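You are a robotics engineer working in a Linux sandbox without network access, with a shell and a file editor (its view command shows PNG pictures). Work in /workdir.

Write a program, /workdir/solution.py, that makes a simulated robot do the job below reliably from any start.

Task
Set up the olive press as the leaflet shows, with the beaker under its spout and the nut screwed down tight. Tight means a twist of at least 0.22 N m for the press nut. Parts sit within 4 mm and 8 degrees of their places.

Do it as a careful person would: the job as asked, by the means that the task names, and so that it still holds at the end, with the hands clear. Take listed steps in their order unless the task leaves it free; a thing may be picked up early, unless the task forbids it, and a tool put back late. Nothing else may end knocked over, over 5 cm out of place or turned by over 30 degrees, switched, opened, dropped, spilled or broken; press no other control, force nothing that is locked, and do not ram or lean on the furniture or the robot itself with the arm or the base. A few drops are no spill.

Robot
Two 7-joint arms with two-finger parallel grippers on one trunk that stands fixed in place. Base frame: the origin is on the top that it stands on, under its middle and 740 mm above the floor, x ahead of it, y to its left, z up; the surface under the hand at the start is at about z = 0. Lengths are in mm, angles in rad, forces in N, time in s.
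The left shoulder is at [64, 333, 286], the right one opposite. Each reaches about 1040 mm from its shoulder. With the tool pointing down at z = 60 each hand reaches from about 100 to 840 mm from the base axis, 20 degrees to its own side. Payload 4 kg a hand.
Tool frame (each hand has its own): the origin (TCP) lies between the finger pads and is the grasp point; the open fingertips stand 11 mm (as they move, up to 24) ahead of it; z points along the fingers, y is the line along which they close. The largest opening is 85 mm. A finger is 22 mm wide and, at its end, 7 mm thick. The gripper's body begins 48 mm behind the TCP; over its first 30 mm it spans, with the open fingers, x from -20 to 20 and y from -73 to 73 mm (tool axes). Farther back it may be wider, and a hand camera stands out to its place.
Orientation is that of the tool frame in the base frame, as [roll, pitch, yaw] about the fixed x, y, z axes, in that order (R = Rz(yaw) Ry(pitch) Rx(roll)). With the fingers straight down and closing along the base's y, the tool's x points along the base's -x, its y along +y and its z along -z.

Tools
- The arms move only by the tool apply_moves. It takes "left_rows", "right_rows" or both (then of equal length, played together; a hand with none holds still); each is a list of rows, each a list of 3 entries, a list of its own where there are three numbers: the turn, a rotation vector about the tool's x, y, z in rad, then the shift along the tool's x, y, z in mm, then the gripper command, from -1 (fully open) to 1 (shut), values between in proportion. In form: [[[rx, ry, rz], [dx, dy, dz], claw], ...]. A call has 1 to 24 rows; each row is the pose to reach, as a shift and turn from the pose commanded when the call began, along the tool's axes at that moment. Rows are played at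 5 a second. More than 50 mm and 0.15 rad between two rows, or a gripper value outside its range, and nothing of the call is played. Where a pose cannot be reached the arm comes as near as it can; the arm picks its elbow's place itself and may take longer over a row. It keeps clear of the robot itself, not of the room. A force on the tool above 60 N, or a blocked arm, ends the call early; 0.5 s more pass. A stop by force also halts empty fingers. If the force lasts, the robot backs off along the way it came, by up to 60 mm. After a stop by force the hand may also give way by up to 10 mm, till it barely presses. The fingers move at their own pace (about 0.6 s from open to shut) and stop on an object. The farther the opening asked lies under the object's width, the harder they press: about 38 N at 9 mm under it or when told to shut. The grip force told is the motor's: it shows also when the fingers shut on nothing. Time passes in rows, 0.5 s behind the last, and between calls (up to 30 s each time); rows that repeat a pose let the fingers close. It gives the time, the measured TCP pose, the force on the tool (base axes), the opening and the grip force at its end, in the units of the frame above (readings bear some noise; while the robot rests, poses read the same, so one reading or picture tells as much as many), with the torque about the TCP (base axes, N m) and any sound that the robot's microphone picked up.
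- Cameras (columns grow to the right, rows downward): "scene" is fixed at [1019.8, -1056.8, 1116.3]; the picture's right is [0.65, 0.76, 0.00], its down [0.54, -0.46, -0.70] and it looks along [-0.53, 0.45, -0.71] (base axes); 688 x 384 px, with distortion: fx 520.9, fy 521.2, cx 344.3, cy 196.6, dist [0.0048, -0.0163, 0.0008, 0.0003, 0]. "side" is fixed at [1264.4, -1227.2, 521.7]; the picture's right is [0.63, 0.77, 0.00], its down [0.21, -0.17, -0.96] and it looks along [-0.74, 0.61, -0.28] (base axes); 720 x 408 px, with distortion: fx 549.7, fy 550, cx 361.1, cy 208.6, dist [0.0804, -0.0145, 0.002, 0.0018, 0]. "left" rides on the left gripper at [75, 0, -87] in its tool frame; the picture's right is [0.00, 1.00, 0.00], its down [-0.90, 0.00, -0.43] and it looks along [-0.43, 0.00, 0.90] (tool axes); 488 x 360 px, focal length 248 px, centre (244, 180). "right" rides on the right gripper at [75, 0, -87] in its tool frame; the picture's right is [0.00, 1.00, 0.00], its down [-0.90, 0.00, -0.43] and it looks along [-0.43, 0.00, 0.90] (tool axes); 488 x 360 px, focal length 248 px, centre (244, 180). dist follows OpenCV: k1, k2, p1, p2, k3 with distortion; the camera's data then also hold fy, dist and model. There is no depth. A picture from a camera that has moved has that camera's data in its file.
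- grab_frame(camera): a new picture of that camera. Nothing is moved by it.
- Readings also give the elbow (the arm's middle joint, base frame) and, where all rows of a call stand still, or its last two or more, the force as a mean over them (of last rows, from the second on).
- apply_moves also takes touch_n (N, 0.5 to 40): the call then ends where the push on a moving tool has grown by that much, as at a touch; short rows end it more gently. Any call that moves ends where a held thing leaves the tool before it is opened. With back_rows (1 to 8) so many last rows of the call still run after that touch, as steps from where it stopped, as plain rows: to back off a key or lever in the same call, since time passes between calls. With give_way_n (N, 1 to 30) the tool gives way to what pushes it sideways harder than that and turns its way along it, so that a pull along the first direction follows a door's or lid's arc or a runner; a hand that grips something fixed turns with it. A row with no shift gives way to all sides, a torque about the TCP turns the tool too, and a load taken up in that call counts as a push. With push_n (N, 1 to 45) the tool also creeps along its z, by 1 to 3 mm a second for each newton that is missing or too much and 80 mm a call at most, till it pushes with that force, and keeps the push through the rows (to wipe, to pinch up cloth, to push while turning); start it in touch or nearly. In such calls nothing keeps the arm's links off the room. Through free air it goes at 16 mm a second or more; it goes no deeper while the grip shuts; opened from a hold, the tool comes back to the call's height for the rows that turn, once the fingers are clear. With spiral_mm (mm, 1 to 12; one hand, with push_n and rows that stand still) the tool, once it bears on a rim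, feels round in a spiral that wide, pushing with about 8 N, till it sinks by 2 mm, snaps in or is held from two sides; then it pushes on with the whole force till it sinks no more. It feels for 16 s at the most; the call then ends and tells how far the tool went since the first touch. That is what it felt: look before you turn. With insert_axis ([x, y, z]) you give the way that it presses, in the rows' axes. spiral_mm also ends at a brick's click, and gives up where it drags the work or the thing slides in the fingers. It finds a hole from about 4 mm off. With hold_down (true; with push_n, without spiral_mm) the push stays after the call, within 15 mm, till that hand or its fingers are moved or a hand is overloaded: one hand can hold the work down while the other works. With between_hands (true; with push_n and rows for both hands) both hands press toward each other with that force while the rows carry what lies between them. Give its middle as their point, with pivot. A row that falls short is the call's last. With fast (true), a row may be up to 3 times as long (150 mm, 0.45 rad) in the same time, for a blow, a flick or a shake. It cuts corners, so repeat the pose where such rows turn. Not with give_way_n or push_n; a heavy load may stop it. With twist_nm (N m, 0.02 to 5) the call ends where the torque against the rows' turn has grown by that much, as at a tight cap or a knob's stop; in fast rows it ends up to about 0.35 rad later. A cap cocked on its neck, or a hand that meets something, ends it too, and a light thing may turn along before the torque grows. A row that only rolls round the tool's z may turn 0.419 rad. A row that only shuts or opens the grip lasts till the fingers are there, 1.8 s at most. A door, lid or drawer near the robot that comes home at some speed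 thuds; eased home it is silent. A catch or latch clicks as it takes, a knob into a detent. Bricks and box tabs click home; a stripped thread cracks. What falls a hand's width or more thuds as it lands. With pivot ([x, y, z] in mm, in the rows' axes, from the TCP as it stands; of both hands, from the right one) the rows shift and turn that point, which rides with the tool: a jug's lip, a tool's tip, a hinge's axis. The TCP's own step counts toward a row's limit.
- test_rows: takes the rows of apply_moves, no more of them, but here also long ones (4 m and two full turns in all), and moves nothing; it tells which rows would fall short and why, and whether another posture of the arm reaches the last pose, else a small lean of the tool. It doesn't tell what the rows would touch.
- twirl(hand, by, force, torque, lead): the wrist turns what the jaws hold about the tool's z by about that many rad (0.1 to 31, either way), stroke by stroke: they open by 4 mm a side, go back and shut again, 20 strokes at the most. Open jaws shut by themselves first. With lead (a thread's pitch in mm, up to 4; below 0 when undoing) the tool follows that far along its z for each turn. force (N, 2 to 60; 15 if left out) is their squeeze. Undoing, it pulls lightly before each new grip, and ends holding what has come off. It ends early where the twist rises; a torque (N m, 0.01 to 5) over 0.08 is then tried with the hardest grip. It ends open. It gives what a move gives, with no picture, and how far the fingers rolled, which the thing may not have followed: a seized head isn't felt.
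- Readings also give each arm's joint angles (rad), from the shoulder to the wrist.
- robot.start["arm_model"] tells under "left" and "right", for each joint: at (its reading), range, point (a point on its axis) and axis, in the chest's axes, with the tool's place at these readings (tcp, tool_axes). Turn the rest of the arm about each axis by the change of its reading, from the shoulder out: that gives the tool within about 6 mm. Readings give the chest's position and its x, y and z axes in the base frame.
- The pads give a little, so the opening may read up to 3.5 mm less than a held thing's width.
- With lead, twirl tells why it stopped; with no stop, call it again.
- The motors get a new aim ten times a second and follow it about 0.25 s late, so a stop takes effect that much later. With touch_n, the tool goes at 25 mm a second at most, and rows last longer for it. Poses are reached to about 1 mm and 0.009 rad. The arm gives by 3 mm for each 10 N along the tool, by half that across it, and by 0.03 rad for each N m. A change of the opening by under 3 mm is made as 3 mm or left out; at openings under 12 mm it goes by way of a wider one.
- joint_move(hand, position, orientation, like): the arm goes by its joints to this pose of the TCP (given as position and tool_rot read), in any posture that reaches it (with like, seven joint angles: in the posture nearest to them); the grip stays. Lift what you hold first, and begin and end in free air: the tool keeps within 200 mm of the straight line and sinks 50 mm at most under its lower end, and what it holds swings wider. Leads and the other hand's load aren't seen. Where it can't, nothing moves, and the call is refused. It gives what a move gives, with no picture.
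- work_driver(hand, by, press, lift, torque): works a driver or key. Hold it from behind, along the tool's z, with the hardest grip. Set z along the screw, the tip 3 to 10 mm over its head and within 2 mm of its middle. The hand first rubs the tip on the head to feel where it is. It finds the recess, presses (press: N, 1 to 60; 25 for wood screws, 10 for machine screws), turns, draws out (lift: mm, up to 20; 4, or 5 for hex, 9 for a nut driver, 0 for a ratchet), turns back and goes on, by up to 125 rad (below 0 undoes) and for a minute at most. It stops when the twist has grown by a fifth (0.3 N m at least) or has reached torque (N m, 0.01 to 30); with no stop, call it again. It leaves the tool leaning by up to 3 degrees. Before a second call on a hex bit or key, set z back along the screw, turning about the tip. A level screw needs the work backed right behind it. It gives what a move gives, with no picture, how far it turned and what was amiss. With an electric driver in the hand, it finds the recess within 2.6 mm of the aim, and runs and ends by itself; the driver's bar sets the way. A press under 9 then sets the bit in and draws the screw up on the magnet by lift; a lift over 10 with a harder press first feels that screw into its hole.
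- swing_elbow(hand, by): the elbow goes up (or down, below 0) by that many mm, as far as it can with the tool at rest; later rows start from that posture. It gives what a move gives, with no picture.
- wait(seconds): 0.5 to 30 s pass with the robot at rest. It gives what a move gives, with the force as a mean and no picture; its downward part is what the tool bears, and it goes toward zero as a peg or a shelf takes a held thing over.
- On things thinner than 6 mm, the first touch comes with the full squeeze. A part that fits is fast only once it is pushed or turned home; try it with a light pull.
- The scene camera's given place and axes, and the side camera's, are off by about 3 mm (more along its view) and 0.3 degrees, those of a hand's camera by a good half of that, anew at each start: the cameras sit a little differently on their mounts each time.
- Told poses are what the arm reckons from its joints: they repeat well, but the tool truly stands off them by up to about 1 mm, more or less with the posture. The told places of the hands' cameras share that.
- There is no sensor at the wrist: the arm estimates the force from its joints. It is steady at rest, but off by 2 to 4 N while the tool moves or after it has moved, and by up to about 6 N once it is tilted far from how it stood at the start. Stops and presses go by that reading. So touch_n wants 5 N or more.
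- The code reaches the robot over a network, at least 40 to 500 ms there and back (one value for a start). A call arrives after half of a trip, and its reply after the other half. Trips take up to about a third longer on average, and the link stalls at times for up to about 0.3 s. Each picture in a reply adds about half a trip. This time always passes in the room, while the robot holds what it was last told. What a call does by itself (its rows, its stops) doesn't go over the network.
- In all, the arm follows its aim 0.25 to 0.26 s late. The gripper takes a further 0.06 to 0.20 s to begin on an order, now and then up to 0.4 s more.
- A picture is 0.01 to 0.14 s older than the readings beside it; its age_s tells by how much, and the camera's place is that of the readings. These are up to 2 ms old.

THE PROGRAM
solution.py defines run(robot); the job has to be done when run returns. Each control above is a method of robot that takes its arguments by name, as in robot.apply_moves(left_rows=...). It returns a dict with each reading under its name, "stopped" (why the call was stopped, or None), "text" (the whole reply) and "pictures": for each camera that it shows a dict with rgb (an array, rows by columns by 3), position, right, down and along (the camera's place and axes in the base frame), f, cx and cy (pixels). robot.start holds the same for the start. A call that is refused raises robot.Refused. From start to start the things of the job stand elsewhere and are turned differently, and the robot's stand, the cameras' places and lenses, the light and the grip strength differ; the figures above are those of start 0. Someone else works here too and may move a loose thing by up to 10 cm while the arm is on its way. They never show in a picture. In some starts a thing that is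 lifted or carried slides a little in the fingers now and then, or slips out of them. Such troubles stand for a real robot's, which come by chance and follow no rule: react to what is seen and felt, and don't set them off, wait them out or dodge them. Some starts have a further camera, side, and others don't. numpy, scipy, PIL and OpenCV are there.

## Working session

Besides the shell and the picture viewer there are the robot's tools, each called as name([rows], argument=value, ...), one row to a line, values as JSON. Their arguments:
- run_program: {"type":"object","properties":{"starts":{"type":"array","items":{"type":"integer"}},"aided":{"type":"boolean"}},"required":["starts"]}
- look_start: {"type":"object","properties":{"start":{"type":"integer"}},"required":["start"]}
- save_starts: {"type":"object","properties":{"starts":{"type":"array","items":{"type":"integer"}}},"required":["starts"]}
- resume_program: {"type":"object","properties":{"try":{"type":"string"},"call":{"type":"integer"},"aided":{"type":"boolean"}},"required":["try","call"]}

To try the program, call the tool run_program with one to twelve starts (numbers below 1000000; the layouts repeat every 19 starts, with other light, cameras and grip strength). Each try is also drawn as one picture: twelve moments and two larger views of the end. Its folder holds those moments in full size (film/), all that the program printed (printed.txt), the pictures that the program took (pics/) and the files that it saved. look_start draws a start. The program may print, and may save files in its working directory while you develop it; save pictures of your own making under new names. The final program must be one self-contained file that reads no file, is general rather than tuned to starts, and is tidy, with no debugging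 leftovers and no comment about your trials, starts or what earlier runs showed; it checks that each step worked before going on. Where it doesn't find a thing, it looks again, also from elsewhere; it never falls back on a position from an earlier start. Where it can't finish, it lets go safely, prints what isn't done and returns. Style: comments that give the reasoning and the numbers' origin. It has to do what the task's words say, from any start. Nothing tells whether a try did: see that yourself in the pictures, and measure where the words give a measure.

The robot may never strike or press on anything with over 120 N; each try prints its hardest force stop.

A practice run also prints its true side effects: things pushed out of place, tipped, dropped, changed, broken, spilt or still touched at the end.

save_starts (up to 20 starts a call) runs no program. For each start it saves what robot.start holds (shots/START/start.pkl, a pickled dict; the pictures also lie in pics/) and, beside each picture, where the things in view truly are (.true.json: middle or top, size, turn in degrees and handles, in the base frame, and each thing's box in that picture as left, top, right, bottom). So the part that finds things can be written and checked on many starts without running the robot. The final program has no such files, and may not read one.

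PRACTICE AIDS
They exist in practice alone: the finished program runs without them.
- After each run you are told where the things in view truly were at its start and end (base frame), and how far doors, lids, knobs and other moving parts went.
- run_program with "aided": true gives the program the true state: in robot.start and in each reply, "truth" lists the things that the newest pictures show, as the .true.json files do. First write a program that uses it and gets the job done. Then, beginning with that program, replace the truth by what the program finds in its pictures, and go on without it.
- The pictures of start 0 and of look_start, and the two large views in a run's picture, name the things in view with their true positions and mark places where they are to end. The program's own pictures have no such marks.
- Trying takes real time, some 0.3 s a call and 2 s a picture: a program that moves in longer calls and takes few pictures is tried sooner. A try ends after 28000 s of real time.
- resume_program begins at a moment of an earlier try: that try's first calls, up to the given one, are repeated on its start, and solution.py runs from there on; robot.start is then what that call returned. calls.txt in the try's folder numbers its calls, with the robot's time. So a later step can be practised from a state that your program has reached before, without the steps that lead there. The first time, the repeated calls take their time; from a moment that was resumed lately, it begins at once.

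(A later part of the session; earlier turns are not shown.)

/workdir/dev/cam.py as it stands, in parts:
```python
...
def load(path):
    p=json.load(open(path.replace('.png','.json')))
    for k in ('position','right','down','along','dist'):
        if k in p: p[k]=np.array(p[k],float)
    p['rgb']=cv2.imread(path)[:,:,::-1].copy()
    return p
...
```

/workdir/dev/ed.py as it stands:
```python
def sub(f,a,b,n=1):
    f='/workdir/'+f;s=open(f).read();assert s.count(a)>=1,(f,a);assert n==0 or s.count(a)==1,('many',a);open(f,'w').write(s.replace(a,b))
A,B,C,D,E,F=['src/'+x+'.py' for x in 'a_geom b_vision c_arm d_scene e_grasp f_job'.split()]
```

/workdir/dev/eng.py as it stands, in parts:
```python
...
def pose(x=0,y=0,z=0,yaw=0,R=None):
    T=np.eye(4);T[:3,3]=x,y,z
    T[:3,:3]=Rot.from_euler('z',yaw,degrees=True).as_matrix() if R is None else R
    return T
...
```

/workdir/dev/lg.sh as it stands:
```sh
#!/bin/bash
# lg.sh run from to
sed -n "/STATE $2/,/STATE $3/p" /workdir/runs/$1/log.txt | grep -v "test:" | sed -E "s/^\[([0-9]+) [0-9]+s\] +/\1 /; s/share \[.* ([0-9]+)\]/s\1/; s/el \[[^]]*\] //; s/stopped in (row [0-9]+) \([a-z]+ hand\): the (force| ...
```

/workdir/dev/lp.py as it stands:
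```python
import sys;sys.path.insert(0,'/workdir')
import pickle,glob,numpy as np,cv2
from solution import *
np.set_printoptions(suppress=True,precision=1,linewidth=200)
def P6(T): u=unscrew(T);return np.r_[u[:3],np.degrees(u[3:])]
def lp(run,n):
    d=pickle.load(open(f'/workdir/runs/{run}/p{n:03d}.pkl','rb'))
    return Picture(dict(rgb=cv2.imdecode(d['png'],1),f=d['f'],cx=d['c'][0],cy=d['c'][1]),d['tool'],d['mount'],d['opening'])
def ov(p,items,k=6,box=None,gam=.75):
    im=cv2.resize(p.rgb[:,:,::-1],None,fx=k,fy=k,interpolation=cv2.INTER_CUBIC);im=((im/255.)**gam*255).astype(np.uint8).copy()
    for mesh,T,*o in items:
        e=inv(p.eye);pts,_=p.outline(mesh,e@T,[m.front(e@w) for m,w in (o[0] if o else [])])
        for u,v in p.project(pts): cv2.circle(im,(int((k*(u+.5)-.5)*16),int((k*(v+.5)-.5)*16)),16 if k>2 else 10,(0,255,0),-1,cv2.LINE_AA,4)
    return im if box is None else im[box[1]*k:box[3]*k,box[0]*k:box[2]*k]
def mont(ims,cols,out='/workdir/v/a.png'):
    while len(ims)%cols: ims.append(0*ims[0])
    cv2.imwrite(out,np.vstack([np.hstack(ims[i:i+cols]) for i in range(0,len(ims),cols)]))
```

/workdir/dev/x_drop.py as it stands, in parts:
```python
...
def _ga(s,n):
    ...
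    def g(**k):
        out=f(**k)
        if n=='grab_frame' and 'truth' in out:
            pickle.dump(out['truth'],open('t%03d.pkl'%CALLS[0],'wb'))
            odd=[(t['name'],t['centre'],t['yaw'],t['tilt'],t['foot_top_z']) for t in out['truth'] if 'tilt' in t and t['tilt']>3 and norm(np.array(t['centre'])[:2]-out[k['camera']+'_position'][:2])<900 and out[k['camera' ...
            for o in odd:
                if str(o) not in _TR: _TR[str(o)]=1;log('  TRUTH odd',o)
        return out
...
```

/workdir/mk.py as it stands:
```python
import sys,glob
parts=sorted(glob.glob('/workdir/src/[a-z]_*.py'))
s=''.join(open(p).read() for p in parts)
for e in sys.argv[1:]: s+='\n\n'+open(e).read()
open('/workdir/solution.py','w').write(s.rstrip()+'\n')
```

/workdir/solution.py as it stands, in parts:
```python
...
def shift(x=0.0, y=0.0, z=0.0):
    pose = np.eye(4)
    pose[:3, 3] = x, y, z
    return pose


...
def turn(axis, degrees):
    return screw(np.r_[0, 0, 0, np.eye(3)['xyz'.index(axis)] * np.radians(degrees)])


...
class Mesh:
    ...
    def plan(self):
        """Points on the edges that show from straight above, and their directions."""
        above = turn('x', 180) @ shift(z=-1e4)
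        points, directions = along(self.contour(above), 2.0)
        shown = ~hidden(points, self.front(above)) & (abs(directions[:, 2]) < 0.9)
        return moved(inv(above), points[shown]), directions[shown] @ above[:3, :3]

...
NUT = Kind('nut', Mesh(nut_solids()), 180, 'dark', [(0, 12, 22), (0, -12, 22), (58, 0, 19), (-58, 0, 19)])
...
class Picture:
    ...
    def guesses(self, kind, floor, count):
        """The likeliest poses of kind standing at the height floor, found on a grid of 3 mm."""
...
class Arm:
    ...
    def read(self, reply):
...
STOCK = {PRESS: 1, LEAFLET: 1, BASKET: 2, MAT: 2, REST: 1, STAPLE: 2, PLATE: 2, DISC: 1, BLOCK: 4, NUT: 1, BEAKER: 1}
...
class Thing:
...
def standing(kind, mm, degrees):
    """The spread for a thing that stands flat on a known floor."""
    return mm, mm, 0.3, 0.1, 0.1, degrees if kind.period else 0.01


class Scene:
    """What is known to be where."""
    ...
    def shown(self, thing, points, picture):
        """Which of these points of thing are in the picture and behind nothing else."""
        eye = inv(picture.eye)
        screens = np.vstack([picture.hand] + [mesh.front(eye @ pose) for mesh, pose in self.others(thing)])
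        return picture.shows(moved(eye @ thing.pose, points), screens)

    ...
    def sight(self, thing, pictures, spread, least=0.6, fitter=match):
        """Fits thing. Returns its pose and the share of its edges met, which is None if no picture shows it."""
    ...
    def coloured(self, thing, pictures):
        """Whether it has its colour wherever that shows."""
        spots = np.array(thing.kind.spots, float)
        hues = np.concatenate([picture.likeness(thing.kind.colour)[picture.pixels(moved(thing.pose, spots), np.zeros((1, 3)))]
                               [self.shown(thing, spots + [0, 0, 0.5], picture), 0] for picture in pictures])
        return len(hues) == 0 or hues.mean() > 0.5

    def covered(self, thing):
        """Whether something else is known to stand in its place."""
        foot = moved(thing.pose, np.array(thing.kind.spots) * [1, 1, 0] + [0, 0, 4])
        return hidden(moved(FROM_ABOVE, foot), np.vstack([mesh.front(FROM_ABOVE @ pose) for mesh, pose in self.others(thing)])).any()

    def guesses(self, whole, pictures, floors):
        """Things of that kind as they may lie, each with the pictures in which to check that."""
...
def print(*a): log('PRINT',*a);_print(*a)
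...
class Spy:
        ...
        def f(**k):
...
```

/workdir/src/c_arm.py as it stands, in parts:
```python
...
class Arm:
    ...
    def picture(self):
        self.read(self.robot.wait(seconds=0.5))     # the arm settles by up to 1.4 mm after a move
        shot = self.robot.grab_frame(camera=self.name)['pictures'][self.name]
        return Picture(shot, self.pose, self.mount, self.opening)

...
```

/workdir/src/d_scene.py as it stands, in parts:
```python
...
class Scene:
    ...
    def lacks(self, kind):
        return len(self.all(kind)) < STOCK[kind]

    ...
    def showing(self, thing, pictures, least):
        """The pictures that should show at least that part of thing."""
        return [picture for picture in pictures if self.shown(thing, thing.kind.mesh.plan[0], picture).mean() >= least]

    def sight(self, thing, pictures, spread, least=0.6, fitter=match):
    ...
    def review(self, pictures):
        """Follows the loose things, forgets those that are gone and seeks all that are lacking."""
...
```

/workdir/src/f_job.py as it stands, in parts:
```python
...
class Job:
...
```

```bash
cd /workdir; sed -i "s/ and norm(np.array(t\['centre'\])\[:2\]-out\[k\['camera'\]+'_position'\]\[:2\])<900 and out\[k\['camera'\]+'_gripper_width'\]>80\]/ and 'leaflet' not in t['name'] and _JOB[0].plan is None]/" dev/x_drop.py && cat >> dev/x_drop.py <<'E'
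_JOB=[None];_ji=Job.__init__
def _init(j,r): _JOB[0]=j;_ji(j,r)
Job.__init__=_init
E
for s in 64 65 66 67 68 69 70 71; do echo "== $s"; dev/lg.sh 024_start$s "0$" "10$" 170 | grep -E "DROP|PRINT|review .*(gone|new|lacks)|inspect|STOP" | grep -v "other" | tail -9; done; python3 mk.py dev/hooks.py dev/x_drop.py
```

```text
== 64
136 inspect beaker fresh [128.5 0.5 15.9 -0. 0.4 0.1] misfit 1.0 s99 
153 DROP mat at [433.6 -608.1 100.1] 3 of 12 w 0.0
153 PRINT Setback: forced drop.
167 review 2 {'new': [('mat', [435.0, -608.0, -0.0])], 'moved': [('mat', 4.8)]}
== 65
136 DROP beaker at [145.5 -724. 100.7] 5 of 31 w 0.0
136 PRINT Setback: forced drop.
152 review 2 {'new': [('beaker', [144.0, -724.0, 0.0])]}
181 inspect beaker fresh [128.4 0. 16.1 -0.1 0.6 -0. ] misfit 1.0 s95 
== 66
158 inspect beaker fresh [128.3 0.6 17.7 0. 1.2 -0.4] misfit 2.6 s84 SECOND LOOK
176 DROP mat at [338.8 -419.7 236.2] 9 of 12 w 0.0
176 PRINT Setback: forced drop.
== 67
== 68
419 inspect staple fresh [-0.2 84.4 117.8 3.9 -0.5 -1.6] misfit 1.4 s83 SECOND LOOK
460 inspect staple fresh [-1. -85.3 118.1 0.4 8.2 177.4] misfit 2.2 s96 SECOND LOOK
482 DROP half plate at [455.7 -148. 100.4] 2 of 9 w 0.0
482 PRINT Setback: forced drop.
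496 review 2 {'new': [('half plate', [464.0, -144.0, 0.0])]}
522 inspect half plate fresh [-0.5 0.2 121.5 0. -0.1 179.7] misfit 0.8 s99 
561 inspect half plate fresh [-0.7 0.2 121.7 -0.1 -0.2 0.5] misfit 1.4 s89 
573 r 11 [344.2 -134.8 176.2] F [-0.3 -0.8 0.6] w 0.0 26.6 STOP row 5 held
573 PRINT Setback: the right arm did not arrive (STOP row 5 held
== 69
115 review 1 {'gone': [('beaker', [203.0, -709.0])], 'new': [('beaker', [181.0, -759.0, 0.0])]}
115 PRINT Setback: the beaker or something near it has been moved.
149 DROP beaker at [245.6 -720.4 100.1] 4 of 26 w 0.0
149 PRINT Setback: forced drop.
== 70
277 inspect mat fresh [10.2 2.2 99.6 0.1 0.1 15. ] misfit 10.6 s94 SECOND LOOK
290 inspect mat fresh [0.2 1.5 98.8 0.1 -0.2 0. ] misfit 1.6 s93 
301 review 1 {'lacks': ['nut']}
322 inspect basket half fresh [0.3 -0.4 75.4 -0.1 -0. 179.1] misfit 1.6 s82 
333 review 1 {'moved': [('staple rest', 2.9)], 'lacks': ['nut']}
357 inspect basket half fresh [-0.3 0. 75.5 -0.2 0.1 -0. ] misfit 0.4 s85 
362 review 1 {'lacks': ['nut']}
376 DROP staple at [320.9 -324.1 175.7] 14 of 23 w 0.0
376 PRINT Setback: forced drop.
== 71
180 inspect beaker fresh [129.1 -0.1 16. 0.1 0.3 150.1] misfit 1.0 s95 
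223 inspect mat fresh [10.8 3.7 75.9 0.3 0.1 15. ] misfit 11.5 s98 SECOND LOOK
235 inspect mat fresh [1.8 0.4 76. -0. 0. -0.1] misfit 1.9 s98 
274 inspect mat fresh [10.5 3.3 99. -0. 0.1 14.9] misfit 11.0 s93 SECOND LOOK
286 inspect mat fresh [-0.3 2.1 98.7 0. -0.4 -0.2] misfit 2.2 s96 
318 inspect basket half fresh [0.9 -0.3 75.4 -0.1 -0.2 179.9] misfit 1.1 s69 
354 inspect basket half fresh [0.6 -0.3 75.3 -0. 0. -0.4] misfit 1.4 s88 
370 DROP staple at [300. -458.1 99.6] 5 of 25 w 0.0
370 PRINT Setback: forced drop.
```

```bash
cd /workdir && export OMP_NUM_THREADS=1; export PYTHONPATH=$PYTHONPATH:dev; cp solution.py /tmp/sol_dev.py; python3 mk.py; head -12 runs/024_start70/log.txt | cut -c1-200; ls runs/024_start70/p*.pkl | head -18 | tr '\n' ' '; cat > dev/t_x.py <<'E'
from lp import *
r='024_start70'
ns=sorted(int(f[-7:-4]) for f in glob.glob(f'runs/{r}/p[0-9][0-9][0-9].pkl'))
S=pickle.load(open(f'runs/{r}/state00.pkl','rb'));K={k.name:k for k in STOCK}
sc=Scene();sc.things=[Thing(K[n],np.array(T),l) for n,T,l in S['things']]
P=[lp(r,n) for n in ns if n<=S['calls']][-7:]
T=shift(270,128)@turn('z',-151);ims=[]
for p in P[:3]:
    t=Thing(NUT,T);print(sc.shown(t,NUT.mesh.plan[0],p).mean(),[P6(g)[[0,1,5]] for g in p.guesses(NUT,0,3)])
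    for TT in (T,T@turn('z',90)):
        t=Thing(NUT,TT);q,s=sc.sight(t,[p],standing(NUT,2,3));print('  ',P6(q),s,sc.coloured(t,[p]),sc.covered(t))
    ims.append(ov(p,[(NUT.mesh,T)],k=1))
mont(ims,3)
E
python3 dev/t_x.py
```

```text
[112 149s]   review 7 {'new': 17}
[112 149s] press [ 244.  -300.2    0.     0.     0.     0.1] [(array([0. , 0. , 0.8]), array([ 1.5, -0.1,  3. ,  0.1,  0.1,  0.1])), (array([-0.7, -0.1,  0.4]), array([-2.1,  0.1,  0.9, -0. , -0.1,  0
[112 149s] STATE 0
[113 149s] plan beaker right at [ 190.4 -694.8    0.4] lean 0 room 20.0/19.6 ease 12/6
[123 192s]   held [-0.3 -0.   0.  -0.1 -0.8 -0.1] share [82 84 85 84 86] w 55.0
[125 194s]     r 1  [ 190.2 -694.8  143.7] F [-2.8 -0.4  0.8] el [ 110. -486.  673.] w 69.1 0.1  heard: thud
[128 200s] DROP beaker at [ 189.  -694.7  100.7] 1 of 13 w 0.0
[128 200s] PRINT Setback: forced drop.
[143 213s]   review 2 {'new': [('beaker', [191.0, -695.0, 0.0])]}
[144 213s] plan beaker right at [ 190.9 -695.4    0.1] lean 0 room 20.0/19.6 ease 12/6
[154 233s]   held [ 0.1 -0.  -0.  -0.2 -1.1 -0.1] share [84 84 84 84 84] w 54.7
[160 244s]   held [ 0.4 -0.  -0.6 -0.3 -1.1 -0.3] share [86 86 86 86 86] w 54.7
runs/024_start70/p003.pkl runs/024_start70/p006.pkl runs/024_start70/p020.pkl runs/024_start70/p026.pkl runs/024_start70/p033.pkl runs/024_start70/p041.pkl runs/024_start70/p054.pkl runs/024_start70/p061.pkl runs/024_start70/p069.pkl runs/024_start70/p077.pkl runs/024_start70/p082.pkl runs/024_start70/p087.pkl runs/024_start70/p097.pkl runs/024_start70/p102.pkl runs/024_start70/p107.pkl runs/024_start70/p112.pkl runs/024_start70/p117.pkl runs/024_start70/p123.pkl 0.6531531531531531 [array([268.6, 126.4,  28. ]), array([-19.,  20.,   0.]), array([ 0.7, 11.1,  8. ])]
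   [ 269.5  127.1   -0.     0.     0.  -151.1] 0.94 True True
   [269.4 127.1  -0.    0.    0.  -61.9] 0.45901639344262296 False True
0.4189189189189189 [array([268.6, 126.4,  28. ]), array([  4.5, -43.3, 168. ]), array([-34.5, -34.3, 168. ])]
   [ 270.  128.    0.   -0.   -0. -151.] None True True
   [269.5 127.1  -0.    0.   -0.  -59.8] 0.4880952380952381 False True
0.35585585585585583 [array([268.6, 129.4,  28. ]), array([-36.2,   8. ,   4. ]), array([343.1, 327.5, 112. ])]
   [ 270.  128.    0.   -0.   -0. -151.] None True True
   [269.7 127.5  -0.   -0.   -0.  -61.3] 0.40476190476190477 False True
```

View /workdir/v/a.png

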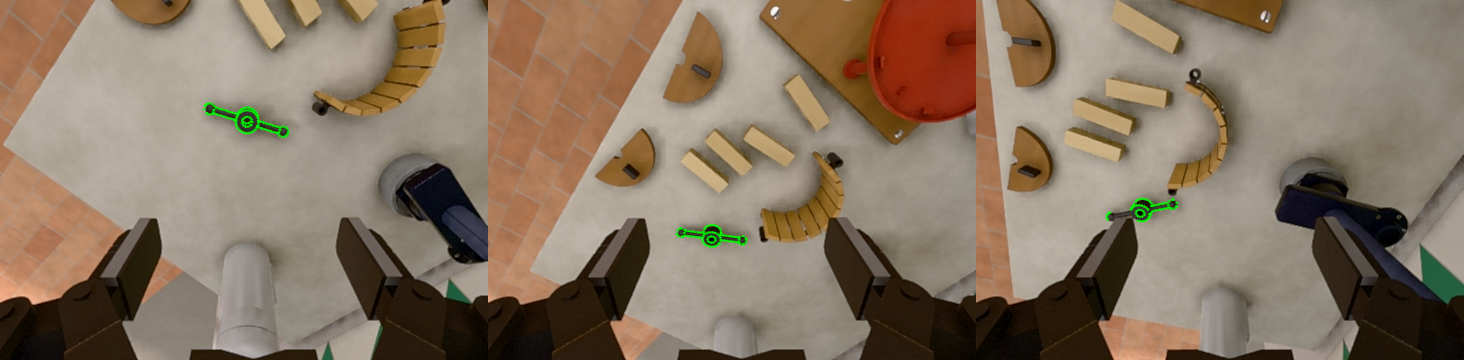

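```bash
cd /workdir && grep -E "review" runs/024_start70/log.txt | cut -c1-200 | head; grep -h "gone" runs/02[04]_*/log.txt | cut -c1-200
```

```text
[112 149s]   review 7 {'new': 17}
[143 213s]   review 2 {'new': [('beaker', [191.0, -695.0, 0.0])]}
[177 269s]   review 1 {'moved': [('staple rest', 3.4), ('thrust disc', 2.9)]}
[244 370s]   review 1 {'gone': [('block', [347.0, -25.0]), ('block', [358.0, 24.0]), ('nut', [269.0, 127.0])], 'new': [('block', [344.0, -25.0, 0.0]), ('block', [338.0, 19.0, -0.0])], 'lacks': ['nut']
[301 458s]   review 1 {'lacks': ['nut']}
[333 519s]   review 1 {'moved': [('staple rest', 2.9)], 'lacks': ['nut']}
[362 572s]   review 1 {'lacks': ['nut']}
[115 191s]   review 1 {'gone': [('beaker', [203.0, -709.0])], 'new': [('beaker', [181.0, -759.0, 0.0])]}
[244 370s]   review 1 {'gone': [('block', [347.0, -25.0]), ('block', [358.0, 24.0]), ('nut', [269.0, 127.0])], 'new': [('block', [344.0, -25.0, 0.0]), ('block', [338.0, 19.0, -0.0])], 'lacks': ['nut']
```

```bash
cd /workdir && export OMP_NUM_THREADS=1; export PYTHONPATH=$PYTHONPATH:dev; python3 - <<'E'
from ed import *
sub(D,'''        """The pictures that should show at least that part of thing."""
        return [picture for picture in pictures if self.shown(thing, thing.kind.mesh.plan[0], picture).mean() >= least]
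''','''        """The pictures that should show at least that part of thing, and a loose one not at a flat angle."""
        rays = [picture.eye[:3, 3] - thing.pose[:3, 3] for picture in pictures]
        return [picture for picture, ray in zip(pictures, rays) if (ray[2] > 0.65 * norm(ray) or not thing.loose)
                and self.shown(thing, thing.kind.mesh.plan[0], picture).mean() >= least]
''')
E
python3 mk.py; cat > dev/t_sv.py <<'E'
from lp import *
import time
K={k.name:k for k in STOCK}
for r in sys.argv[1:]:
    ns=sorted(int(f[-7:-4]) for f in glob.glob(f'{r}/p[0-9][0-9][0-9].pkl'))
    S=pickle.load(open(f'{r}/state00.pkl','rb'))
    sc=Scene();sc.things=[Thing(K[n],np.array(T),l) for n,T,l in S['things'] if n=='press']
    P=[lp(r[5:],n) for n in ns if n<=S['calls']][-7:]
    t0=time.time();sc.review(P)
    print(r,len(sc.things),[k.name for k in STOCK if sc.lacks(k)],'worst %.1f'%max(min(norm(t.pose[:3,3]-np.array(T)[:3,3]) for n,T,l in S['things'] if n==t.kind.name) for t in sc.things),'min views',min(len(sc.showing(t,P,.6)) for t in sc.things if t.loose),'%.0fs'%(time.time()-t0))
E
python3 dev/t_sv.py runs/024_start6[4-9] runs/024_start7* runs/020_start5[5-8]; python3 mk.py dev/hooks.py dev/x_drop.py
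```

```text
runs/024_start64 18 [] worst 0.0 min views 2 22s
runs/024_start65 18 [] worst 0.3 min views 1 19s
runs/024_start66 18 [] worst 0.0 min views 1 24s
runs/024_start67 18 [] worst 0.0 min views 2 21s
runs/024_start68 18 [] worst 0.0 min views 2 28s
runs/024_start69 18 [] worst 0.0 min views 2 24s
runs/024_start70 18 [] worst 0.0 min views 2 25s
runs/024_start71 18 [] worst 0.0 min views 2 26s
runs/020_start55 18 [] worst 0.0 min views 2 22s
runs/020_start56 18 [] worst 0.3 min views 2 18s
runs/020_start57 18 [] worst 0.4 min views 2 21s
runs/020_start58 18 [] worst 0.3 min views 2 26s
```

```bash
cd /workdir && tail -5 solution.py && grep -c "forced drop" solution.py && python3 -c "import ast;ast.parse(open('solution.py').read())"
```

```text
    return g
Spy.__getattr__=_ga
_JOB=[None];_ji=Job.__init__
def _init(j,r): _JOB[0]=j;_ji(j,r)
Job.__init__=_init
1
```

run_program(starts=[64,65,67,68,69,70,71,72], aided=true)

```text
start 64: the program ran to its end; ended at 740 s after 487 calls; force stops 0; side effects: bp half1 is still touched; picture: runs/025_start64/film.png
truly, at the start (base frame, mm): oil beaker middle [206.0, -689.0, 23.0], turned 73.0 degrees; filled press mat middle [419.0, -496.0, 12.0], turned 87.0 degrees; filled press mat middle [426.0, -705.0, 12.0], turned 96.0 degrees; basket half middle [195.0, -515.0, 40.0], turned 93.0 degrees; basket staple middle [307.0, -541.0, 37.0], turned 97.0 degrees; half plate middle [454.0, -93.0, 16.0], turned 102.0 degrees; basket half middle [159.0, -48.0, 40.0], turned 91.0 degrees; basket staple middle [300.0, -485.0, 37.0], turned 97.0 degrees; half plate middle [455.0, 82.0, 16.0], turned 79.0 degrees; press block middle [294.0, -133.0, 12.0], turned 75.0 degrees; press block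 middle [337.0, -64.0, 12.0], turned 91.0 degrees; press block middle [341.0, -11.0, 12.0], turned 101.0 degrees; press block middle [319.0, 46.0, 12.0], turned 92.0 degrees; thrust disc middle [304.0, -715.0, 9.0], turned 90.0 degrees; press nut middle [239.0, 129.0, 11.0], turned -146.0 degrees; staple rest middle [303.0, -513.0, 20.0], turned 97.0 degrees
truly, at the end (base frame, mm): oil beaker middle [374.0, -299.0, 39.0], turned 73.0 degrees; filled press mat middle [246.0, -301.0, 110.0], turned 85.0 degrees; filled press mat middle [246.0, -298.0, 87.0], turned 36.0 degrees; basket half middle [208.0, -300.0, 115.0], turned 90.0 degrees; basket staple middle [307.0, -541.0, 37.0], turned 97.0 degrees; half plate middle [454.0, -93.0, 16.0], turned 102.0 degrees; basket half middle [102.0, 18.0, 38.0], turned 18.0 degrees; basket staple middle [300.0, -485.0, 37.0], turned 97.0 degrees; half plate middle [455.0, 82.0, 16.0], turned 79.0 degrees; press block middle [294.0, -133.0, 12.0], turned 75.0 degrees; press block middle [337.0, -64.0, 12.0], turned 91.0 degrees; press block middle [341.0, -11.0, 12.0], turned 101.0 degrees; press block middle [319.0, 46.0, 12.0], turned 92.0 degrees; thrust disc middle [304.0, -715.0, 9.0], turned 90.0 degrees; press nut middle [239.0, 129.0, 11.0], turned -146.0 degrees
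Setback: forced drop.
Setback: forced drop.
Setback: no arm can move the basket half.
Setback: no arm can move the basket half.
Setback: no arm can move the basket half.
Setback: no arm can move the basket half.
Setback: no arm can move the basket half.
Setback: no arm can move the basket half.
Setback: no arm can move the basket half.
Stopped: the basket half could not be brought to its place. Not done: basket, staples, half plates, lower blocks, upper blocks, thrust disc, nut, tightening.

start 65: the program ran to its end; ended at 324 s after 170 calls; force stops 0; side effects: none; picture: runs/025_start65/film.png
truly, at the start (base frame, mm): oil beaker middle [65.0, -743.0, 23.0], turned 88.0 degrees; filled press mat middle [440.0, -573.0, 12.0], turned 92.0 degrees; filled press mat middle [435.0, -736.0, 12.0], turned 85.0 degrees; basket half middle [142.0, -599.0, 40.0], turned 85.0 degrees; basket staple middle [313.0, -572.0, 37.0], turned 95.0 degrees; half plate middle [451.0, -160.0, 16.0], turned 91.0 degrees; basket half middle [156.0, -106.0, 40.0], turned 77.0 degrees; basket staple middle [308.0, -516.0, 37.0], turned 95.0 degrees; half plate middle [440.0, 13.0, 16.0], turned 99.0 degrees; press block middle [303.0, -203.0, 12.0], turned 102.0 degrees; press block middle [281.0, -127.0, 12.0], turned 68.0 degrees; press block middle [319.0, -71.0, 12.0], turned 90.0 degrees; press block middle [288.0, -11.0, 12.0], turned 77.0 degrees; thrust disc middle [302.0, -778.0, 9.0], turned 94.0 degrees; press nut middle [226.0, 99.0, 11.0], turned 149.0 degrees; staple rest middle [311.0, -544.0, 20.0], turned 95.0 degrees
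truly, at the end (base frame, mm): oil beaker middle [374.0, -350.0, 39.0], turned -35.0 degrees; filled press mat middle [440.0, -573.0, 12.0], turned 92.0 degrees; filled press mat middle [424.0, -735.0, 12.0], turned 81.0 degrees; basket half middle [142.0, -599.0, 40.0], turned 85.0 degrees; basket staple middle [313.0, -572.0, 37.0], turned 95.0 degrees; half plate middle [451.0, -160.0, 16.0], turned 91.0 degrees; basket half middle [156.0, -106.0, 40.0], turned 77.0 degrees; basket staple middle [308.0, -516.0, 37.0], turned 95.0 degrees; half plate middle [440.0, 13.0, 16.0], turned 99.0 degrees; press block middle [303.0, -203.0, 12.0], turned 102.0 degrees; press block middle [281.0, -127.0, 12.0], turned 68.0 degrees; press block middle [319.0, -71.0, 12.0], turned 90.0 degrees; press block middle [288.0, -11.0, 12.0], turned 77.0 degrees; thrust disc middle [302.0, -778.0, 9.0], turned 94.0 degrees; press nut middle [226.0, 99.0, 11.0], turned 149.0 degrees; staple rest middle [311.0, -544.0, 20.0], turned 95.0 degrees
Setback: the mat is not in the fingers.
Stopped: the right arm did not arrive (stopped in row 1 (right hand): the held thing left the tool; the commanded pose is now the measured one). Not done: lower mat, upper mat, basket, staples, half plates, lower blocks, upper blocks, thrust disc, nut, tightening.

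start 67: the program ran to its end; ended at 897 s after 708 calls; force stops 0; side effects: none; picture: runs/025_start67/film.png
truly, at the start (base frame, mm): oil beaker middle [171.0, -694.0, 23.0], turned 80.0 degrees; filled press mat middle [433.0, -492.0, 12.0], turned 102.0 degrees; filled press mat middle [410.0, -705.0, 12.0], turned 99.0 degrees; basket half middle [174.0, -523.0, 40.0], turned 75.0 degrees; basket staple middle [307.0, -525.0, 37.0], turned 98.0 degrees; half plate middle [448.0, -112.0, 16.0], turned 96.0 degrees; basket half middle [174.0, -80.0, 40.0], turned 77.0 degrees; basket staple middle [300.0, -470.0, 37.0], turned 98.0 degrees; half plate middle [453.0, 82.0, 16.0], turned 75.0 degrees; press block middle [352.0, -118.0, 12.0], turned 89.0 degrees; press block middle [325.0, -70.0, 12.0], turned 97.0 degrees; press block middle [307.0, -18.0, 12.0], turned 98.0 degrees; press block middle [333.0, 37.0, 12.0], turned 98.0 degrees; thrust disc middle [269.0, -687.0, 9.0], turned 91.0 degrees; press nut middle [301.0, 110.0, 11.0], turned 161.0 degrees; staple rest middle [303.0, -498.0, 20.0], turned 98.0 degrees
truly, at the end (base frame, mm): oil beaker middle [374.0, -300.0, 39.0], turned -160.0 degrees; filled press mat middle [247.0, -301.0, 110.0], turned 117.0 degrees; filled press mat middle [246.0, -301.0, 87.0], turned 89.0 degrees; basket half middle [207.0, -300.0, 115.0], turned 90.0 degrees; basket staple middle [307.0, -525.0, 37.0], turned 98.0 degrees; half plate middle [448.0, -112.0, 16.0], turned 96.0 degrees; basket half middle [158.0, -8.0, 35.0], turned 43.0 degrees; basket staple middle [300.0, -470.0, 37.0], turned 98.0 degrees; half plate middle [453.0, 82.0, 16.0], turned 75.0 degrees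; press block middle [352.0, -118.0, 12.0], turned 89.0 degrees; press block middle [325.0, -70.0, 12.0], turned 97.0 degrees; press block middle [307.0, -18.0, 12.0], turned 98.0 degrees; press block middle [333.0, 37.0, 12.0], turned 98.0 degrees; thrust disc middle [269.0, -687.0, 9.0], turned 91.0 degrees; press nut middle [301.0, 110.0, 11.0], turned 161.0 degrees
Setback: forced drop.
Setback: the basket half or something near it has been moved.
Setback: forced drop.
Setback: no arm can move the basket half.
Setback: no arm can move the basket half.
Setback: no arm can move the basket half.
Setback: no arm can move the basket half.
Setback: no arm can move the basket half.
Setback: no arm can move the basket half.
Stopped: the basket half could not be brought to its place. Not done: basket, staples, half plates, lower blocks, upper blocks, thrust disc, nut, tightening.

start 68: the program ran to its end; ended at 730 s after 498 calls; force stops 0; side effects: bp cup broken; picture: runs/025_start68/film.png
truly, at the start (base frame, mm): oil beaker middle [174.0, -669.0, 23.0], turned 93.0 degrees; filled press mat middle [424.0, -497.0, 12.0], turned 102.0 degrees; filled press mat middle [415.0, -683.0, 12.0], turned 82.0 degrees; basket half middle [194.0, -521.0, 40.0], turned 98.0 degrees; basket staple middle [302.0, -555.0, 37.0], turned 100.0 degrees; half plate middle [450.0, -114.0, 16.0], turned 79.0 degrees; basket half middle [166.0, -60.0, 40.0], turned 59.0 degrees; basket staple middle [292.0, -500.0, 37.0], turned 100.0 degrees; half plate middle [441.0, 32.0, 16.0], turned 98.0 degrees; press block middle [325.0, -141.0, 12.0], turned 108.0 degrees; press block middle [311.0, -74.0, 12.0], turned 87.0 degrees; press block middle [317.0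, -28.0, 12.0], turned 88.0 degrees; press block middle [332.0, 21.0, 12.0], turned 92.0 degrees; thrust disc middle [288.0, -718.0, 9.0], turned 81.0 degrees; press nut middle [301.0, 140.0, 11.0], turned 172.0 degrees; staple rest middle [297.0, -527.0, 20.0], turned 100.0 degrees
truly, at the end (base frame, mm): oil beaker middle [-11742.0, -1641.0, -60720.0], turned 55.0 degrees; filled press mat middle [424.0, -497.0, 12.0], turned 102.0 degrees; filled press mat middle [415.0, -683.0, 12.0], turned 82.0 degrees; basket half middle [194.0, -521.0, 40.0], turned 98.0 degrees; basket staple middle [302.0, -555.0, 37.0], turned 100.0 degrees; half plate middle [450.0, -114.0, 16.0], turned 79.0 degrees; basket half middle [166.0, -60.0, 40.0], turned 59.0 degrees; basket staple middle [292.0, -500.0, 37.0], turned 100.0 degrees; half plate middle [441.0, 32.0, 16.0], turned 98.0 degrees; press block middle [325.0, -141.0, 12.0], turned 108.0 degrees; press block middle [311.0, -74.0, 12.0], turned 87.0 degrees; press block middle [317.0, -28.0, 12.0], turned 88.0 degrees; press block middle [332.0, 21.0, 12.0], turned 92.0 degrees; thrust disc middle [288.0, -718.0, 9.0], turned 81.0 degrees; press nut middle [301.0, 140.0, 11.0], turned 172.0 degrees; staple rest middle [297.0, -527.0, 20.0], turned 100.0 degrees
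Setback: forced drop.
Setback: the beaker or something near it has been moved.
Setback: no arm can move the beaker.
Setback: the beaker or something near it has been moved.
Setback: no arm can move the beaker.
Setback: no beaker is in sight.
Setback: no beaker is in sight.
Setback: no beaker is in sight.
Stopped: the beaker could not be brought to its place. Not done: beaker, lower mat, upper mat, basket, staples, half plates, lower blocks, upper blocks, thrust disc, nut, tightening.

start 69: the program ran to its end; ended at 915 s after 570 calls; force stops 0; side effects: none; picture: runs/025_start69/film.png
truly, at the start (base frame, mm): oil beaker middle [203.0, -708.0, 23.0], turned 108.0 degrees; filled press mat middle [416.0, -511.0, 12.0], turned 89.0 degrees; filled press mat middle [426.0, -663.0, 12.0], turned 99.0 degrees; basket half middle [200.0, -525.0, 40.0], turned 87.0 degrees; basket staple middle [303.0, -536.0, 37.0], turned 98.0 degrees; half plate middle [442.0, -105.0, 16.0], turned 85.0 degrees; basket half middle [168.0, -35.0, 40.0], turned 113.0 degrees; basket staple middle [295.0, -481.0, 37.0], turned 98.0 degrees; half plate middle [464.0, 88.0, 16.0], turned 86.0 degrees; press block middle [319.0, -139.0, 12.0], turned 93.0 degrees; press block middle [300.0, -76.0, 12.0], turned 82.0 degrees; press block middle [327.0, -8.0, 12.0], turned 89.0 degrees; press block middle [314.0, 42.0, 12.0], turned 96.0 degrees; thrust disc middle [295.0, -718.0, 9.0], turned 92.0 degrees; press nut middle [231.0, 132.0, 11.0], turned -178.0 degrees; staple rest middle [299.0, -509.0, 20.0], turned 98.0 degrees
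truly, at the end (base frame, mm): oil beaker middle [374.0, -300.0, 39.0], turned -43.0 degrees; filled press mat middle [246.0, -299.0, 110.0], turned 104.0 degrees; filled press mat middle [244.0, -298.0, 87.0], turned 92.0 degrees; basket half middle [207.0, -301.0, 115.0], turned 89.0 degrees; basket staple middle [303.0, -536.0, 37.0], turned 98.0 degrees; half plate middle [442.0, -105.0, 16.0], turned 85.0 degrees; basket half middle [169.0, -106.0, 35.0], turned 116.0 degrees; basket staple middle [295.0, -481.0, 37.0], turned 98.0 degrees; half plate middle [464.0, 88.0, 16.0], turned 86.0 degrees; press block middle [319.0, -139.0, 12.0], turned 93.0 degrees; press block middle [300.0, -76.0, 12.0], turned 82.0 degrees; press block middle [327.0, -8.0, 12.0], turned 89.0 degrees; press block middle [314.0, 42.0, 12.0], turned 96.0 degrees; thrust disc middle [295.0, -718.0, 9.0], turned 92.0 degrees; press nut middle [231.0, 132.0, 11.0], turned -178.0 degrees; leaflet middle [34.0, -723.0, 133.0], turned 88.0 degrees
Setback: forced drop.
Setback: forced drop.
Setback: no arm can move the basket half.
Setback: no arm can move the basket half.
Setback: no arm can move the basket half.
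Setback: no arm can move the basket half.
Setback: no arm can move the basket half.
Setback: no arm can move the basket half.
Setback: no arm can move the basket half.
Setback: no arm can move the basket half.
Stopped: the basket half could not be brought to its place. Not done: basket, staples, half plates, lower blocks, upper blocks, thrust disc, nut, tightening.

start 70: the program ran to its end; ended at 1193 s after 714 calls; force stops 0; side effects: none; picture: runs/025_start70/film.png
truly, at the start (base frame, mm): oil beaker middle [191.0, -696.0, 23.0], turned 101.0 degrees; filled press mat middle [415.0, -522.0, 12.0], turned 80.0 degrees; filled press mat middle [429.0, -687.0, 12.0], turned 100.0 degrees; basket half middle [207.0, -549.0, 40.0], turned 84.0 degrees; basket staple middle [306.0, -552.0, 37.0], turned 96.0 degrees; half plate middle [457.0, -96.0, 16.0], turned 99.0 degrees; basket half middle [200.0, -40.0, 40.0], turned 92.0 degrees; basket staple middle [300.0, -496.0, 37.0], turned 96.0 degrees; half plate middle [461.0, 95.0, 16.0], turned 79.0 degrees; press block middle [303.0, -156.0, 12.0], turned 78.0 degrees; press block middle [304.0, -73.0, 12.0], turned 94.0 degrees; press block middle [347.0, -25.0, 12.0], turned 83.0 degrees; press block middle [359.0, 24.0, 12.0], turned 84.0 degrees; thrust disc middle [289.0, -712.0, 9.0], turned 93.0 degrees; press nut middle [270.0, 128.0, 11.0], turned -151.0 degrees; staple rest middle [303.0, -524.0, 20.0], turned 96.0 degrees
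truly, at the end (base frame, mm): oil beaker middle [373.0, -300.0, 39.0], turned -94.0 degrees; filled press mat middle [245.0, -300.0, 110.0], turned 95.0 degrees; filled press mat middle [246.0, -301.0, 87.0], turned 54.0 degrees; basket half middle [207.0, -301.0, 115.0], turned 90.0 degrees; basket staple middle [306.0, -552.0, 37.0], turned 96.0 degrees; half plate middle [457.0, -96.0, 16.0], turned 99.0 degrees; basket half middle [163.0, -116.0, 35.0], turned 49.0 degrees; basket staple middle [300.0, -496.0, 37.0], turned 96.0 degrees; half plate middle [461.0, 95.0, 16.0], turned 79.0 degrees; press block middle [303.0, -156.0, 12.0], turned 78.0 degrees; press block middle [304.0, -73.0, 12.0], turned 94.0 degrees; press block middle [347.0, -25.0, 12.0], turned 83.0 degrees; press block middle [359.0, 24.0, 12.0], turned 84.0 degrees; thrust disc middle [289.0, -712.0, 9.0], turned 93.0 degrees; press nut middle [270.0, 128.0, 11.0], turned -151.0 degrees; staple rest middle [303.0, -524.0, 20.0], turned 96.0 degrees
Setback: forced drop.
Setback: forced drop.
Setback: forced drop.
Setback: the basket half is not in the fingers.
Setback: the basket half is not in the fingers.
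Setback: the basket half is not in the fingers.
Setback: the basket half is not in the fingers.
Setback: the basket half is not in the fingers.
Setback: the basket half is not in the fingers.
Setback: the basket half is not in the fingers.
Setback: the basket half is not in the fingers.
Stopped: the basket half could not be brought to its place. Not done: basket, staples, half plates, lower blocks, upper blocks, thrust disc, nut, tightening.

start 71: the program ran to its end; ended at 975 s after 579 calls; force stops 0; side effects: none; picture: runs/025_start71/film.png
truly, at the start (base frame, mm): oil beaker middle [194.0, -686.0, 23.0], turned 88.0 degrees; filled press mat middle [395.0, -480.0, 12.0], turned 90.0 degrees; filled press mat middle [421.0, -628.0, 12.0], turned 80.0 degrees; basket half middle [186.0, -526.0, 40.0], turned 89.0 degrees; basket staple middle [278.0, -511.0, 37.0], turned 78.0 degrees; half plate middle [451.0, -97.0, 16.0], turned 87.0 degrees; basket half middle [142.0, -53.0, 40.0], turned 73.0 degrees; basket staple middle [290.0, -456.0, 37.0], turned 78.0 degrees; half plate middle [458.0, 78.0, 16.0], turned 77.0 degrees; press block middle [300.0, -122.0, 12.0], turned 84.0 degrees; press block middle [349.0, -74.0, 12.0], turned 90.0 degrees; press block middle [279.0, -9.0, 12.0], turned 86.0 degrees; press block middle [330.0, 81.0, 12.0], turned 98.0 degrees; thrust disc middle [289.0, -724.0, 9.0], turned 105.0 degrees; press nut middle [167.0, 119.0, 11.0], turned -159.0 degrees; staple rest middle [284.0, -483.0, 20.0], turned 78.0 degrees
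truly, at the end (base frame, mm): oil beaker middle [373.0, -300.0, 39.0], turned 59.0 degrees; filled press mat middle [245.0, -299.0, 110.0], turned 102.0 degrees; filled press mat middle [246.0, -298.0, 87.0], turned 36.0 degrees; basket half middle [207.0, -298.0, 115.0], turned 89.0 degrees; basket staple middle [278.0, -511.0, 37.0], turned 78.0 degrees; half plate middle [451.0, -97.0, 16.0], turned 87.0 degrees; basket half middle [218.0, -101.0, 35.0], turned 75.0 degrees; basket staple middle [290.0, -456.0, 37.0], turned 78.0 degrees; half plate middle [458.0, 78.0, 16.0], turned 77.0 degrees; press block middle [300.0, -122.0, 12.0], turned 84.0 degrees; press block middle [349.0, -74.0, 12.0], turned 90.0 degrees; press block middle [285.0, -3.0, 12.0], turned 80.0 degrees; press block middle [330.0, 81.0, 12.0], turned 98.0 degrees; thrust disc middle [289.0, -724.0, 9.0], turned 105.0 degrees; press nut middle [167.0, 119.0, 11.0], turned -159.0 degrees
Setback: forced drop.
Setback: the right arm did not arrive (stopped in row 7 (right hand): the held thing left the tool; the commanded pose is now the measured one).
Setback: the left arm did not arrive (stopped in row 5 (left hand): the held thing left the tool; the commanded pose is now the measured one).
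Setback: the right arm did not arrive (stopped in row 15 (right hand): the force on the tool changed by as much as was asked; the commanded pose now lies on the row's line, as far along as the tool got).
Setback: the right arm did not arrive (stopped in row 16 (right hand): the force on the tool changed by as much as was asked; the commanded pose now lies on the row's line, as far along as the tool got).
Setback: the right arm did not arrive (stopped in row 14 (right hand): the force on the tool changed by as much as was asked; the commanded pose now lies on the row's line, as far along as the tool got).
Setback: the right arm did not arrive (stopped in row 15 (right hand): the force on the tool changed by as much as was asked; the commanded pose now lies on the row's line, as far along as the tool got).
Setback: the right arm did not arrive (stopped in row 16 (right hand): the force on the tool changed by as much as was asked; the commanded pose now lies on the row's line, as far along as the tool got).
Setback: the right arm did not arrive (stopped in row 19 (right hand): the force on the tool changed by as much as was asked; the commanded pose now lies on the row's line, as far along as the tool got).
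Setback: the right arm did not arrive (stopped in row 15 (right hand): the force on the tool changed by as much as was asked; the commanded pose now lies on the row's line, as far along as the tool got).
Setback: the right arm did not arrive (stopped in row 22 (right hand): the force on the tool changed by as much as was asked; the commanded pose now lies on the row's line, as far along as the tool got).
Stopped: the basket half could not be brought to its place. Not done: basket, staples, half plates, lower blocks, upper blocks, thrust disc, nut, tightening.

start 72: the program ran to its end; ended at 1463 s after 961 calls; force stops 0; side effects: none; picture: runs/025_start72/film.png
truly, at the start (base frame, mm): oil beaker middle [207.0, -715.0, 23.0], turned 86.0 degrees; filled press mat middle [407.0, -479.0, 12.0], turned 89.0 degrees; filled press mat middle [426.0, -648.0, 12.0], turned 103.0 degrees; basket half middle [173.0, -522.0, 40.0], turned 71.0 degrees; basket staple middle [286.0, -550.0, 37.0], turned 90.0 degrees; half plate middle [446.0, -115.0, 16.0], turned 86.0 degrees; basket half middle [162.0, -79.0, 40.0], turned 60.0 degrees; basket staple middle [285.0, -494.0, 37.0], turned 90.0 degrees; half plate middle [420.0, 58.0, 16.0], turned 101.0 degrees; press block middle [301.0, -152.0, 12.0], turned 79.0 degrees; press block middle [318.0, -80.0, 12.0], turned 99.0 degrees; press block middle [299.0, -20.0, 12.0], turned 90.0 degrees; press block middle [294.0, 84.0, 12.0], turned 91.0 degrees; thrust disc middle [301.0, -645.0, 9.0], turned 89.0 degrees; press nut middle [168.0, 134.0, 11.0], turned 150.0 degrees; staple rest middle [285.0, -522.0, 20.0], turned 90.0 degrees
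truly, at the end (base frame, mm): oil beaker middle [364.0, -292.0, 39.0], turned 83.0 degrees; filled press mat middle [245.0, -299.0, 87.0], turned 37.0 degrees; filled press mat middle [246.0, -300.0, 110.0], turned 120.0 degrees; basket half middle [283.0, -300.0, 115.0], turned -90.0 degrees; basket staple middle [245.0, -383.0, 140.0], turned -91.0 degrees; half plate middle [213.0, -299.0, 137.0], turned 90.0 degrees; basket half middle [207.0, -300.0, 115.0], turned 90.0 degrees; basket staple middle [244.0, -217.0, 140.0], turned 88.0 degrees; half plate middle [417.0, -100.0, 16.0], turned 38.0 degrees; press block middle [301.0, -152.0, 12.0], turned 79.0 degrees; press block middle [318.0, -80.0, 12.0], turned 99.0 degrees; press block middle [299.0, -20.0, 12.0], turned 90.0 degrees; press block middle [294.0, 84.0, 12.0], turned 91.0 degrees; thrust disc middle [301.0, -645.0, 9.0], turned 89.0 degrees; press nut middle [168.0, 134.0, 11.0], turned 150.0 degrees
Setback: forced drop.
Setback: the beaker or something near it has been moved.
Setback: forced drop.
Setback: the right arm did not arrive (stopped in row 6 (right hand): the held thing left the tool; the commanded pose is now the measured one).
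Setback: the right arm did not arrive (stopped in row 7 (right hand): the held thing left the tool; the commanded pose is now the measured one).
Setback: the right arm did not arrive (stopped in row 3 (right hand): the held thing left the tool; the commanded pose is now the measured one).
Setback: forced drop.
Setback: the right arm did not arrive (stopped in row 6 (right hand): the held thing left the tool; the commanded pose is now the measured one).
Setback: forced drop.
Setback: no arm can move the half plate.
Setback: no arm can move the half plate.
Setback: no arm can move the half plate.
Setback: no arm can move the half plate.
Setback: no arm can move the half plate.
Setback: no arm can move the half plate.
Setback: no arm can move the half plate.
Setback: no arm can move the half plate.
Stopped: the half plate could not be brought to its place. Not done: half plates, lower blocks, upper blocks, thrust disc, nut, tightening.
```

```bash
cd /workdir && for s in 64 65 67 68 69 70 71 72; do echo "== $s"; dev/lg.sh 025_start$s "0$" "10$" 150 | grep -E "DROP|TRUTH|review .*(gone|new)|STOP" | awk '!s[substr($0,5,45)]++' | head -$([ $s = 72 ] && echo 24 || echo 9); done
```

```text
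== 64
205 DROP mat at [385.1 -415.9 104.8] 3 of 8 w 0.0
209 TRUTH odd ('filled press mat', [381.0, -447.0, 21.0], 70.0, 9, [-3.0, 44.0])
219 review 2 {'new': [('mat', [382.0, -446.0, 9.0])]}
291 DROP basket half at [199.5 -46.4 101.9] 1 of 8 w 0.0
295 TRUTH odd ('basket half', [101.0, 15.0, 41.0], 26.0, 90, [-35.0, 116.0])
305 review 2 {'new': [(1, [124.0, -18.0, 2.0])]}
318 TRUTH odd ('basket half', [101.0, 16.0, 40.0], 24.0, 90, [-33.0, 113.0])
351 review 2 {'new': [('basket half', [395.0, -620.0, 0.0])]}
384 TRUTH odd ('basket half', [101.0, 17.0, 39.0], 21.0, 90, [-31.0, 110.0])
== 65
165 r 4 [428.2 -700.8 63.2] F [0. -0.5 2. ] w 0.0 29.9 STOP row 1 held
165 PRINT Stopped: the right arm did not arrive (STOP row 1 held
== 67
159 DROP mat at [382.8 -437.7 103.1] 7 of 12 w 0.0
163 TRUTH odd ('filled press mat', [380.0, -429.0, 32.0], 73.0, 5, [14.0, 51.0])
303 review 1 {'gone': [('basket half', [212.0, -89.0])], 'new': [('basket half', [252.0, -46.0, 0.0])]}
334 DROP basket half at [251.9 -47.7 100.5] 1 of 8 w 0.0
338 TRUTH odd ('basket half', [158.0, -8.0, 35.0], 43.0, 90, [0.0, 69.0])
349 review 2 {'new': [(1, [185.0, -38.0, 1.0])]}
393 review 2 {'new': [('basket half', [395.0, -620.0, 0.0])]}
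== 68
142 DROP beaker at [449.8 -356.4 99.5] 38 of 43 w 0.0
146 TRUTH odd ('oil beaker', [-11742.0, -1641.0, -60720.0], 55.0, 31, [-60756.0, -60685.0])
158 review 2 {'new': [(0, [473.0, -194.0, -0.0])]}
163 review 1 {'gone': [('beaker', [473.0, -194.0])], 'lacks': ['beaker']}
177 review 2 {'new': [(0, [469.0, 5.0, -22.0])]}
190 review 2 {'gone': [('beaker', [469.0, 5.0])], 'new': [(0, [478.0, -466.0, -0.0])]}
196 review 1 {'gone': [('beaker', [478.0, -466.0])], 'lacks': ['beaker']}
210 review 2 {'new': [(0, [472.0, -666.0, 7.0])]}
223 review 2 {'gone': [('beaker', [472.0, -666.0])], 'lacks': ['beaker']}
== 69
163 DROP mat at [386.5 -437.8 102.8] 6 of 11 w 0.0
167 TRUTH odd ('filled press mat', [382.0, -429.0, 32.0], 76.0, 5, [14.0, 50.0])
341 DROP basket half at [238.2 -60.6 103. ] 2 of 8 w 0.0
345 TRUTH odd ('basket half', [169.0, -106.0, 35.0], 116.0, 90, [0.0, 69.0])
358 review 2 {'new': [(1, [205.0, -88.0, 1.0])]}
== 70
132 DROP beaker at [399.3 -329.9 100.3] 15 of 16 w 0.0
267 DROP mat at [405.5 -481.5 100.2] 2 of 9 w 0.0
281 review 2 {'new': [('mat', [405.0, -480.0, 0.0])]}
354 DROP basket half at [247.9 -111.5 127.2] 3 of 8 w 0.0
358 TRUTH odd ('basket half', [179.0, -91.0, 35.0], 52.0, 90, [0.0, 69.0])
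368 review 2 {'new': [(1, [210.0, -116.0, 1.0])]}
422 TRUTH odd ('basket half', [177.0, -94.0, 35.0], 51.0, 90, [0.0, 69.0])
448 review 2 {'new': [(1, [207.0, -120.0, 1.0])]}
463 TRUTH odd ('basket half', [175.0, -97.0, 35.0], 51.0, 90, [0.0, 69.0])
== 71
126 DROP beaker at [298.8 -611.1 100.1] 5 of 16 w 0.0
142 review 2 {'new': [('beaker', [297.0, -613.0, 0.0])], 'lacks': ['leaflet']}
191 r 7 t18 [428.3 -465.4 56.1] F [0.3 -2. 0.2] w 0.0 2.5 STOP row 7 held
191 PRINT Setback: the right arm did not arrive (STOP row 7 held
205 review 2 {'new': [('mat', [393.0, -477.0, 0.0])], 'lacks': ['leaflet']}
325 l 13 [151.2 -32.1 182.1] F [-0.9 -1.3 -1.5] w 0.0 19.1 STOP row 5 held
325 PRINT Setback: the left arm did not arrive (STOP row 5 held
329 TRUTH odd ('basket half', [225.0, -96.0, 35.0], 77.0, 90, [0.0, 69.0])
340 review 2 {'new': [(2, [199.0, -89.0, -0.0])], 'moved': [('block', 3.7)], 'lacks': ['leaflet']}
== 72
128 DROP beaker at [208.2 -714.5 99.9] 1 of 16 w 0.0
132 TRUTH odd ('oil beaker', [248.0, -728.0, 26.0], 73.0, 86, [-8.0, 61.0])
142 review 2 {'new': [(0, [219.0, -719.0, -0.0])]}
147 review 1 {'gone': [('beaker', [219.0, -719.0])], 'lacks': ['beaker']}
215 review 2 {'new': [('beaker', [240.0, -720.0, 0.0])]}
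265 DROP mat at [309.3 -328.1 235.4] 6 of 8 w 0.0
269 TRUTH odd ('filled press mat', [433.0, -330.0, 42.0], 25.0, 35, [-14.0, 97.0])
304 r 7 t18 [472.1 -319.4 66.8] F [2.9 -0.4 -2.1] w 0.0 23.5 STOP row 6 held
304 PRINT Setback: the right arm did not arrive (STOP row 6 held
308 TRUTH odd ('filled press mat', [448.0, -322.0, 24.0], 27.0, 13, [-4.0, 52.0])
343 r 7 t18 [484.7 -307.9 62.2] F [2.6 -0.8 -1.3] w 22.0 2.9 STOP row 7 held
347 r 10 t9 [484.4 -308.2 53.6] F [3.8 -4.1 1.2] w 0.0 24.4 STOP row 5 force
355 TRUTH odd ('filled press mat', [445.0, -321.0, 24.0], 23.0, 13, [-4.0, 53.0])
535 r 3 [143.6 -516.2 181.8] F [1.1 0.7 -2.6] w 0.0 23.5 STOP row 3 held
539 TRUTH odd ('basket half', [219.0, -555.0, 46.0], 49.0, 9, [-6.0, 99.0])
621 DROP staple at [302.9 -518.6 100.3] 3 of 24 w 0.0
625 TRUTH odd ('basket staple', [409.0, -495.0, 4.0], -65.0, 90, [0.0, 8.0])
635 review 2 {'new': [(3, [421.0, -517.0, 0.0])]}
644 r 7 t18 [285.7 -500.3 94.2] F [2.2 -0.5 -2.7] w 18.4 2.0 STOP row 6 held
648 r 6 t9 [285.3 -501.1 83.5] F [2.7 -1.3 2.1] w 0.0 23.8 STOP row 4 force
734 TRUTH odd ('basket staple', [407.0, -528.0, 4.0], 30.0, 90, [0.0, 8.0])
739 review 2 {'new': [(3, [429.0, -515.0, 0.0])]}
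842 DROP half plate at [434.2 -122.4 99.8] 9 of 25 w 0.0
857 review 2 {'new': [(4, [443.0, -118.0, -19.0])]}
```

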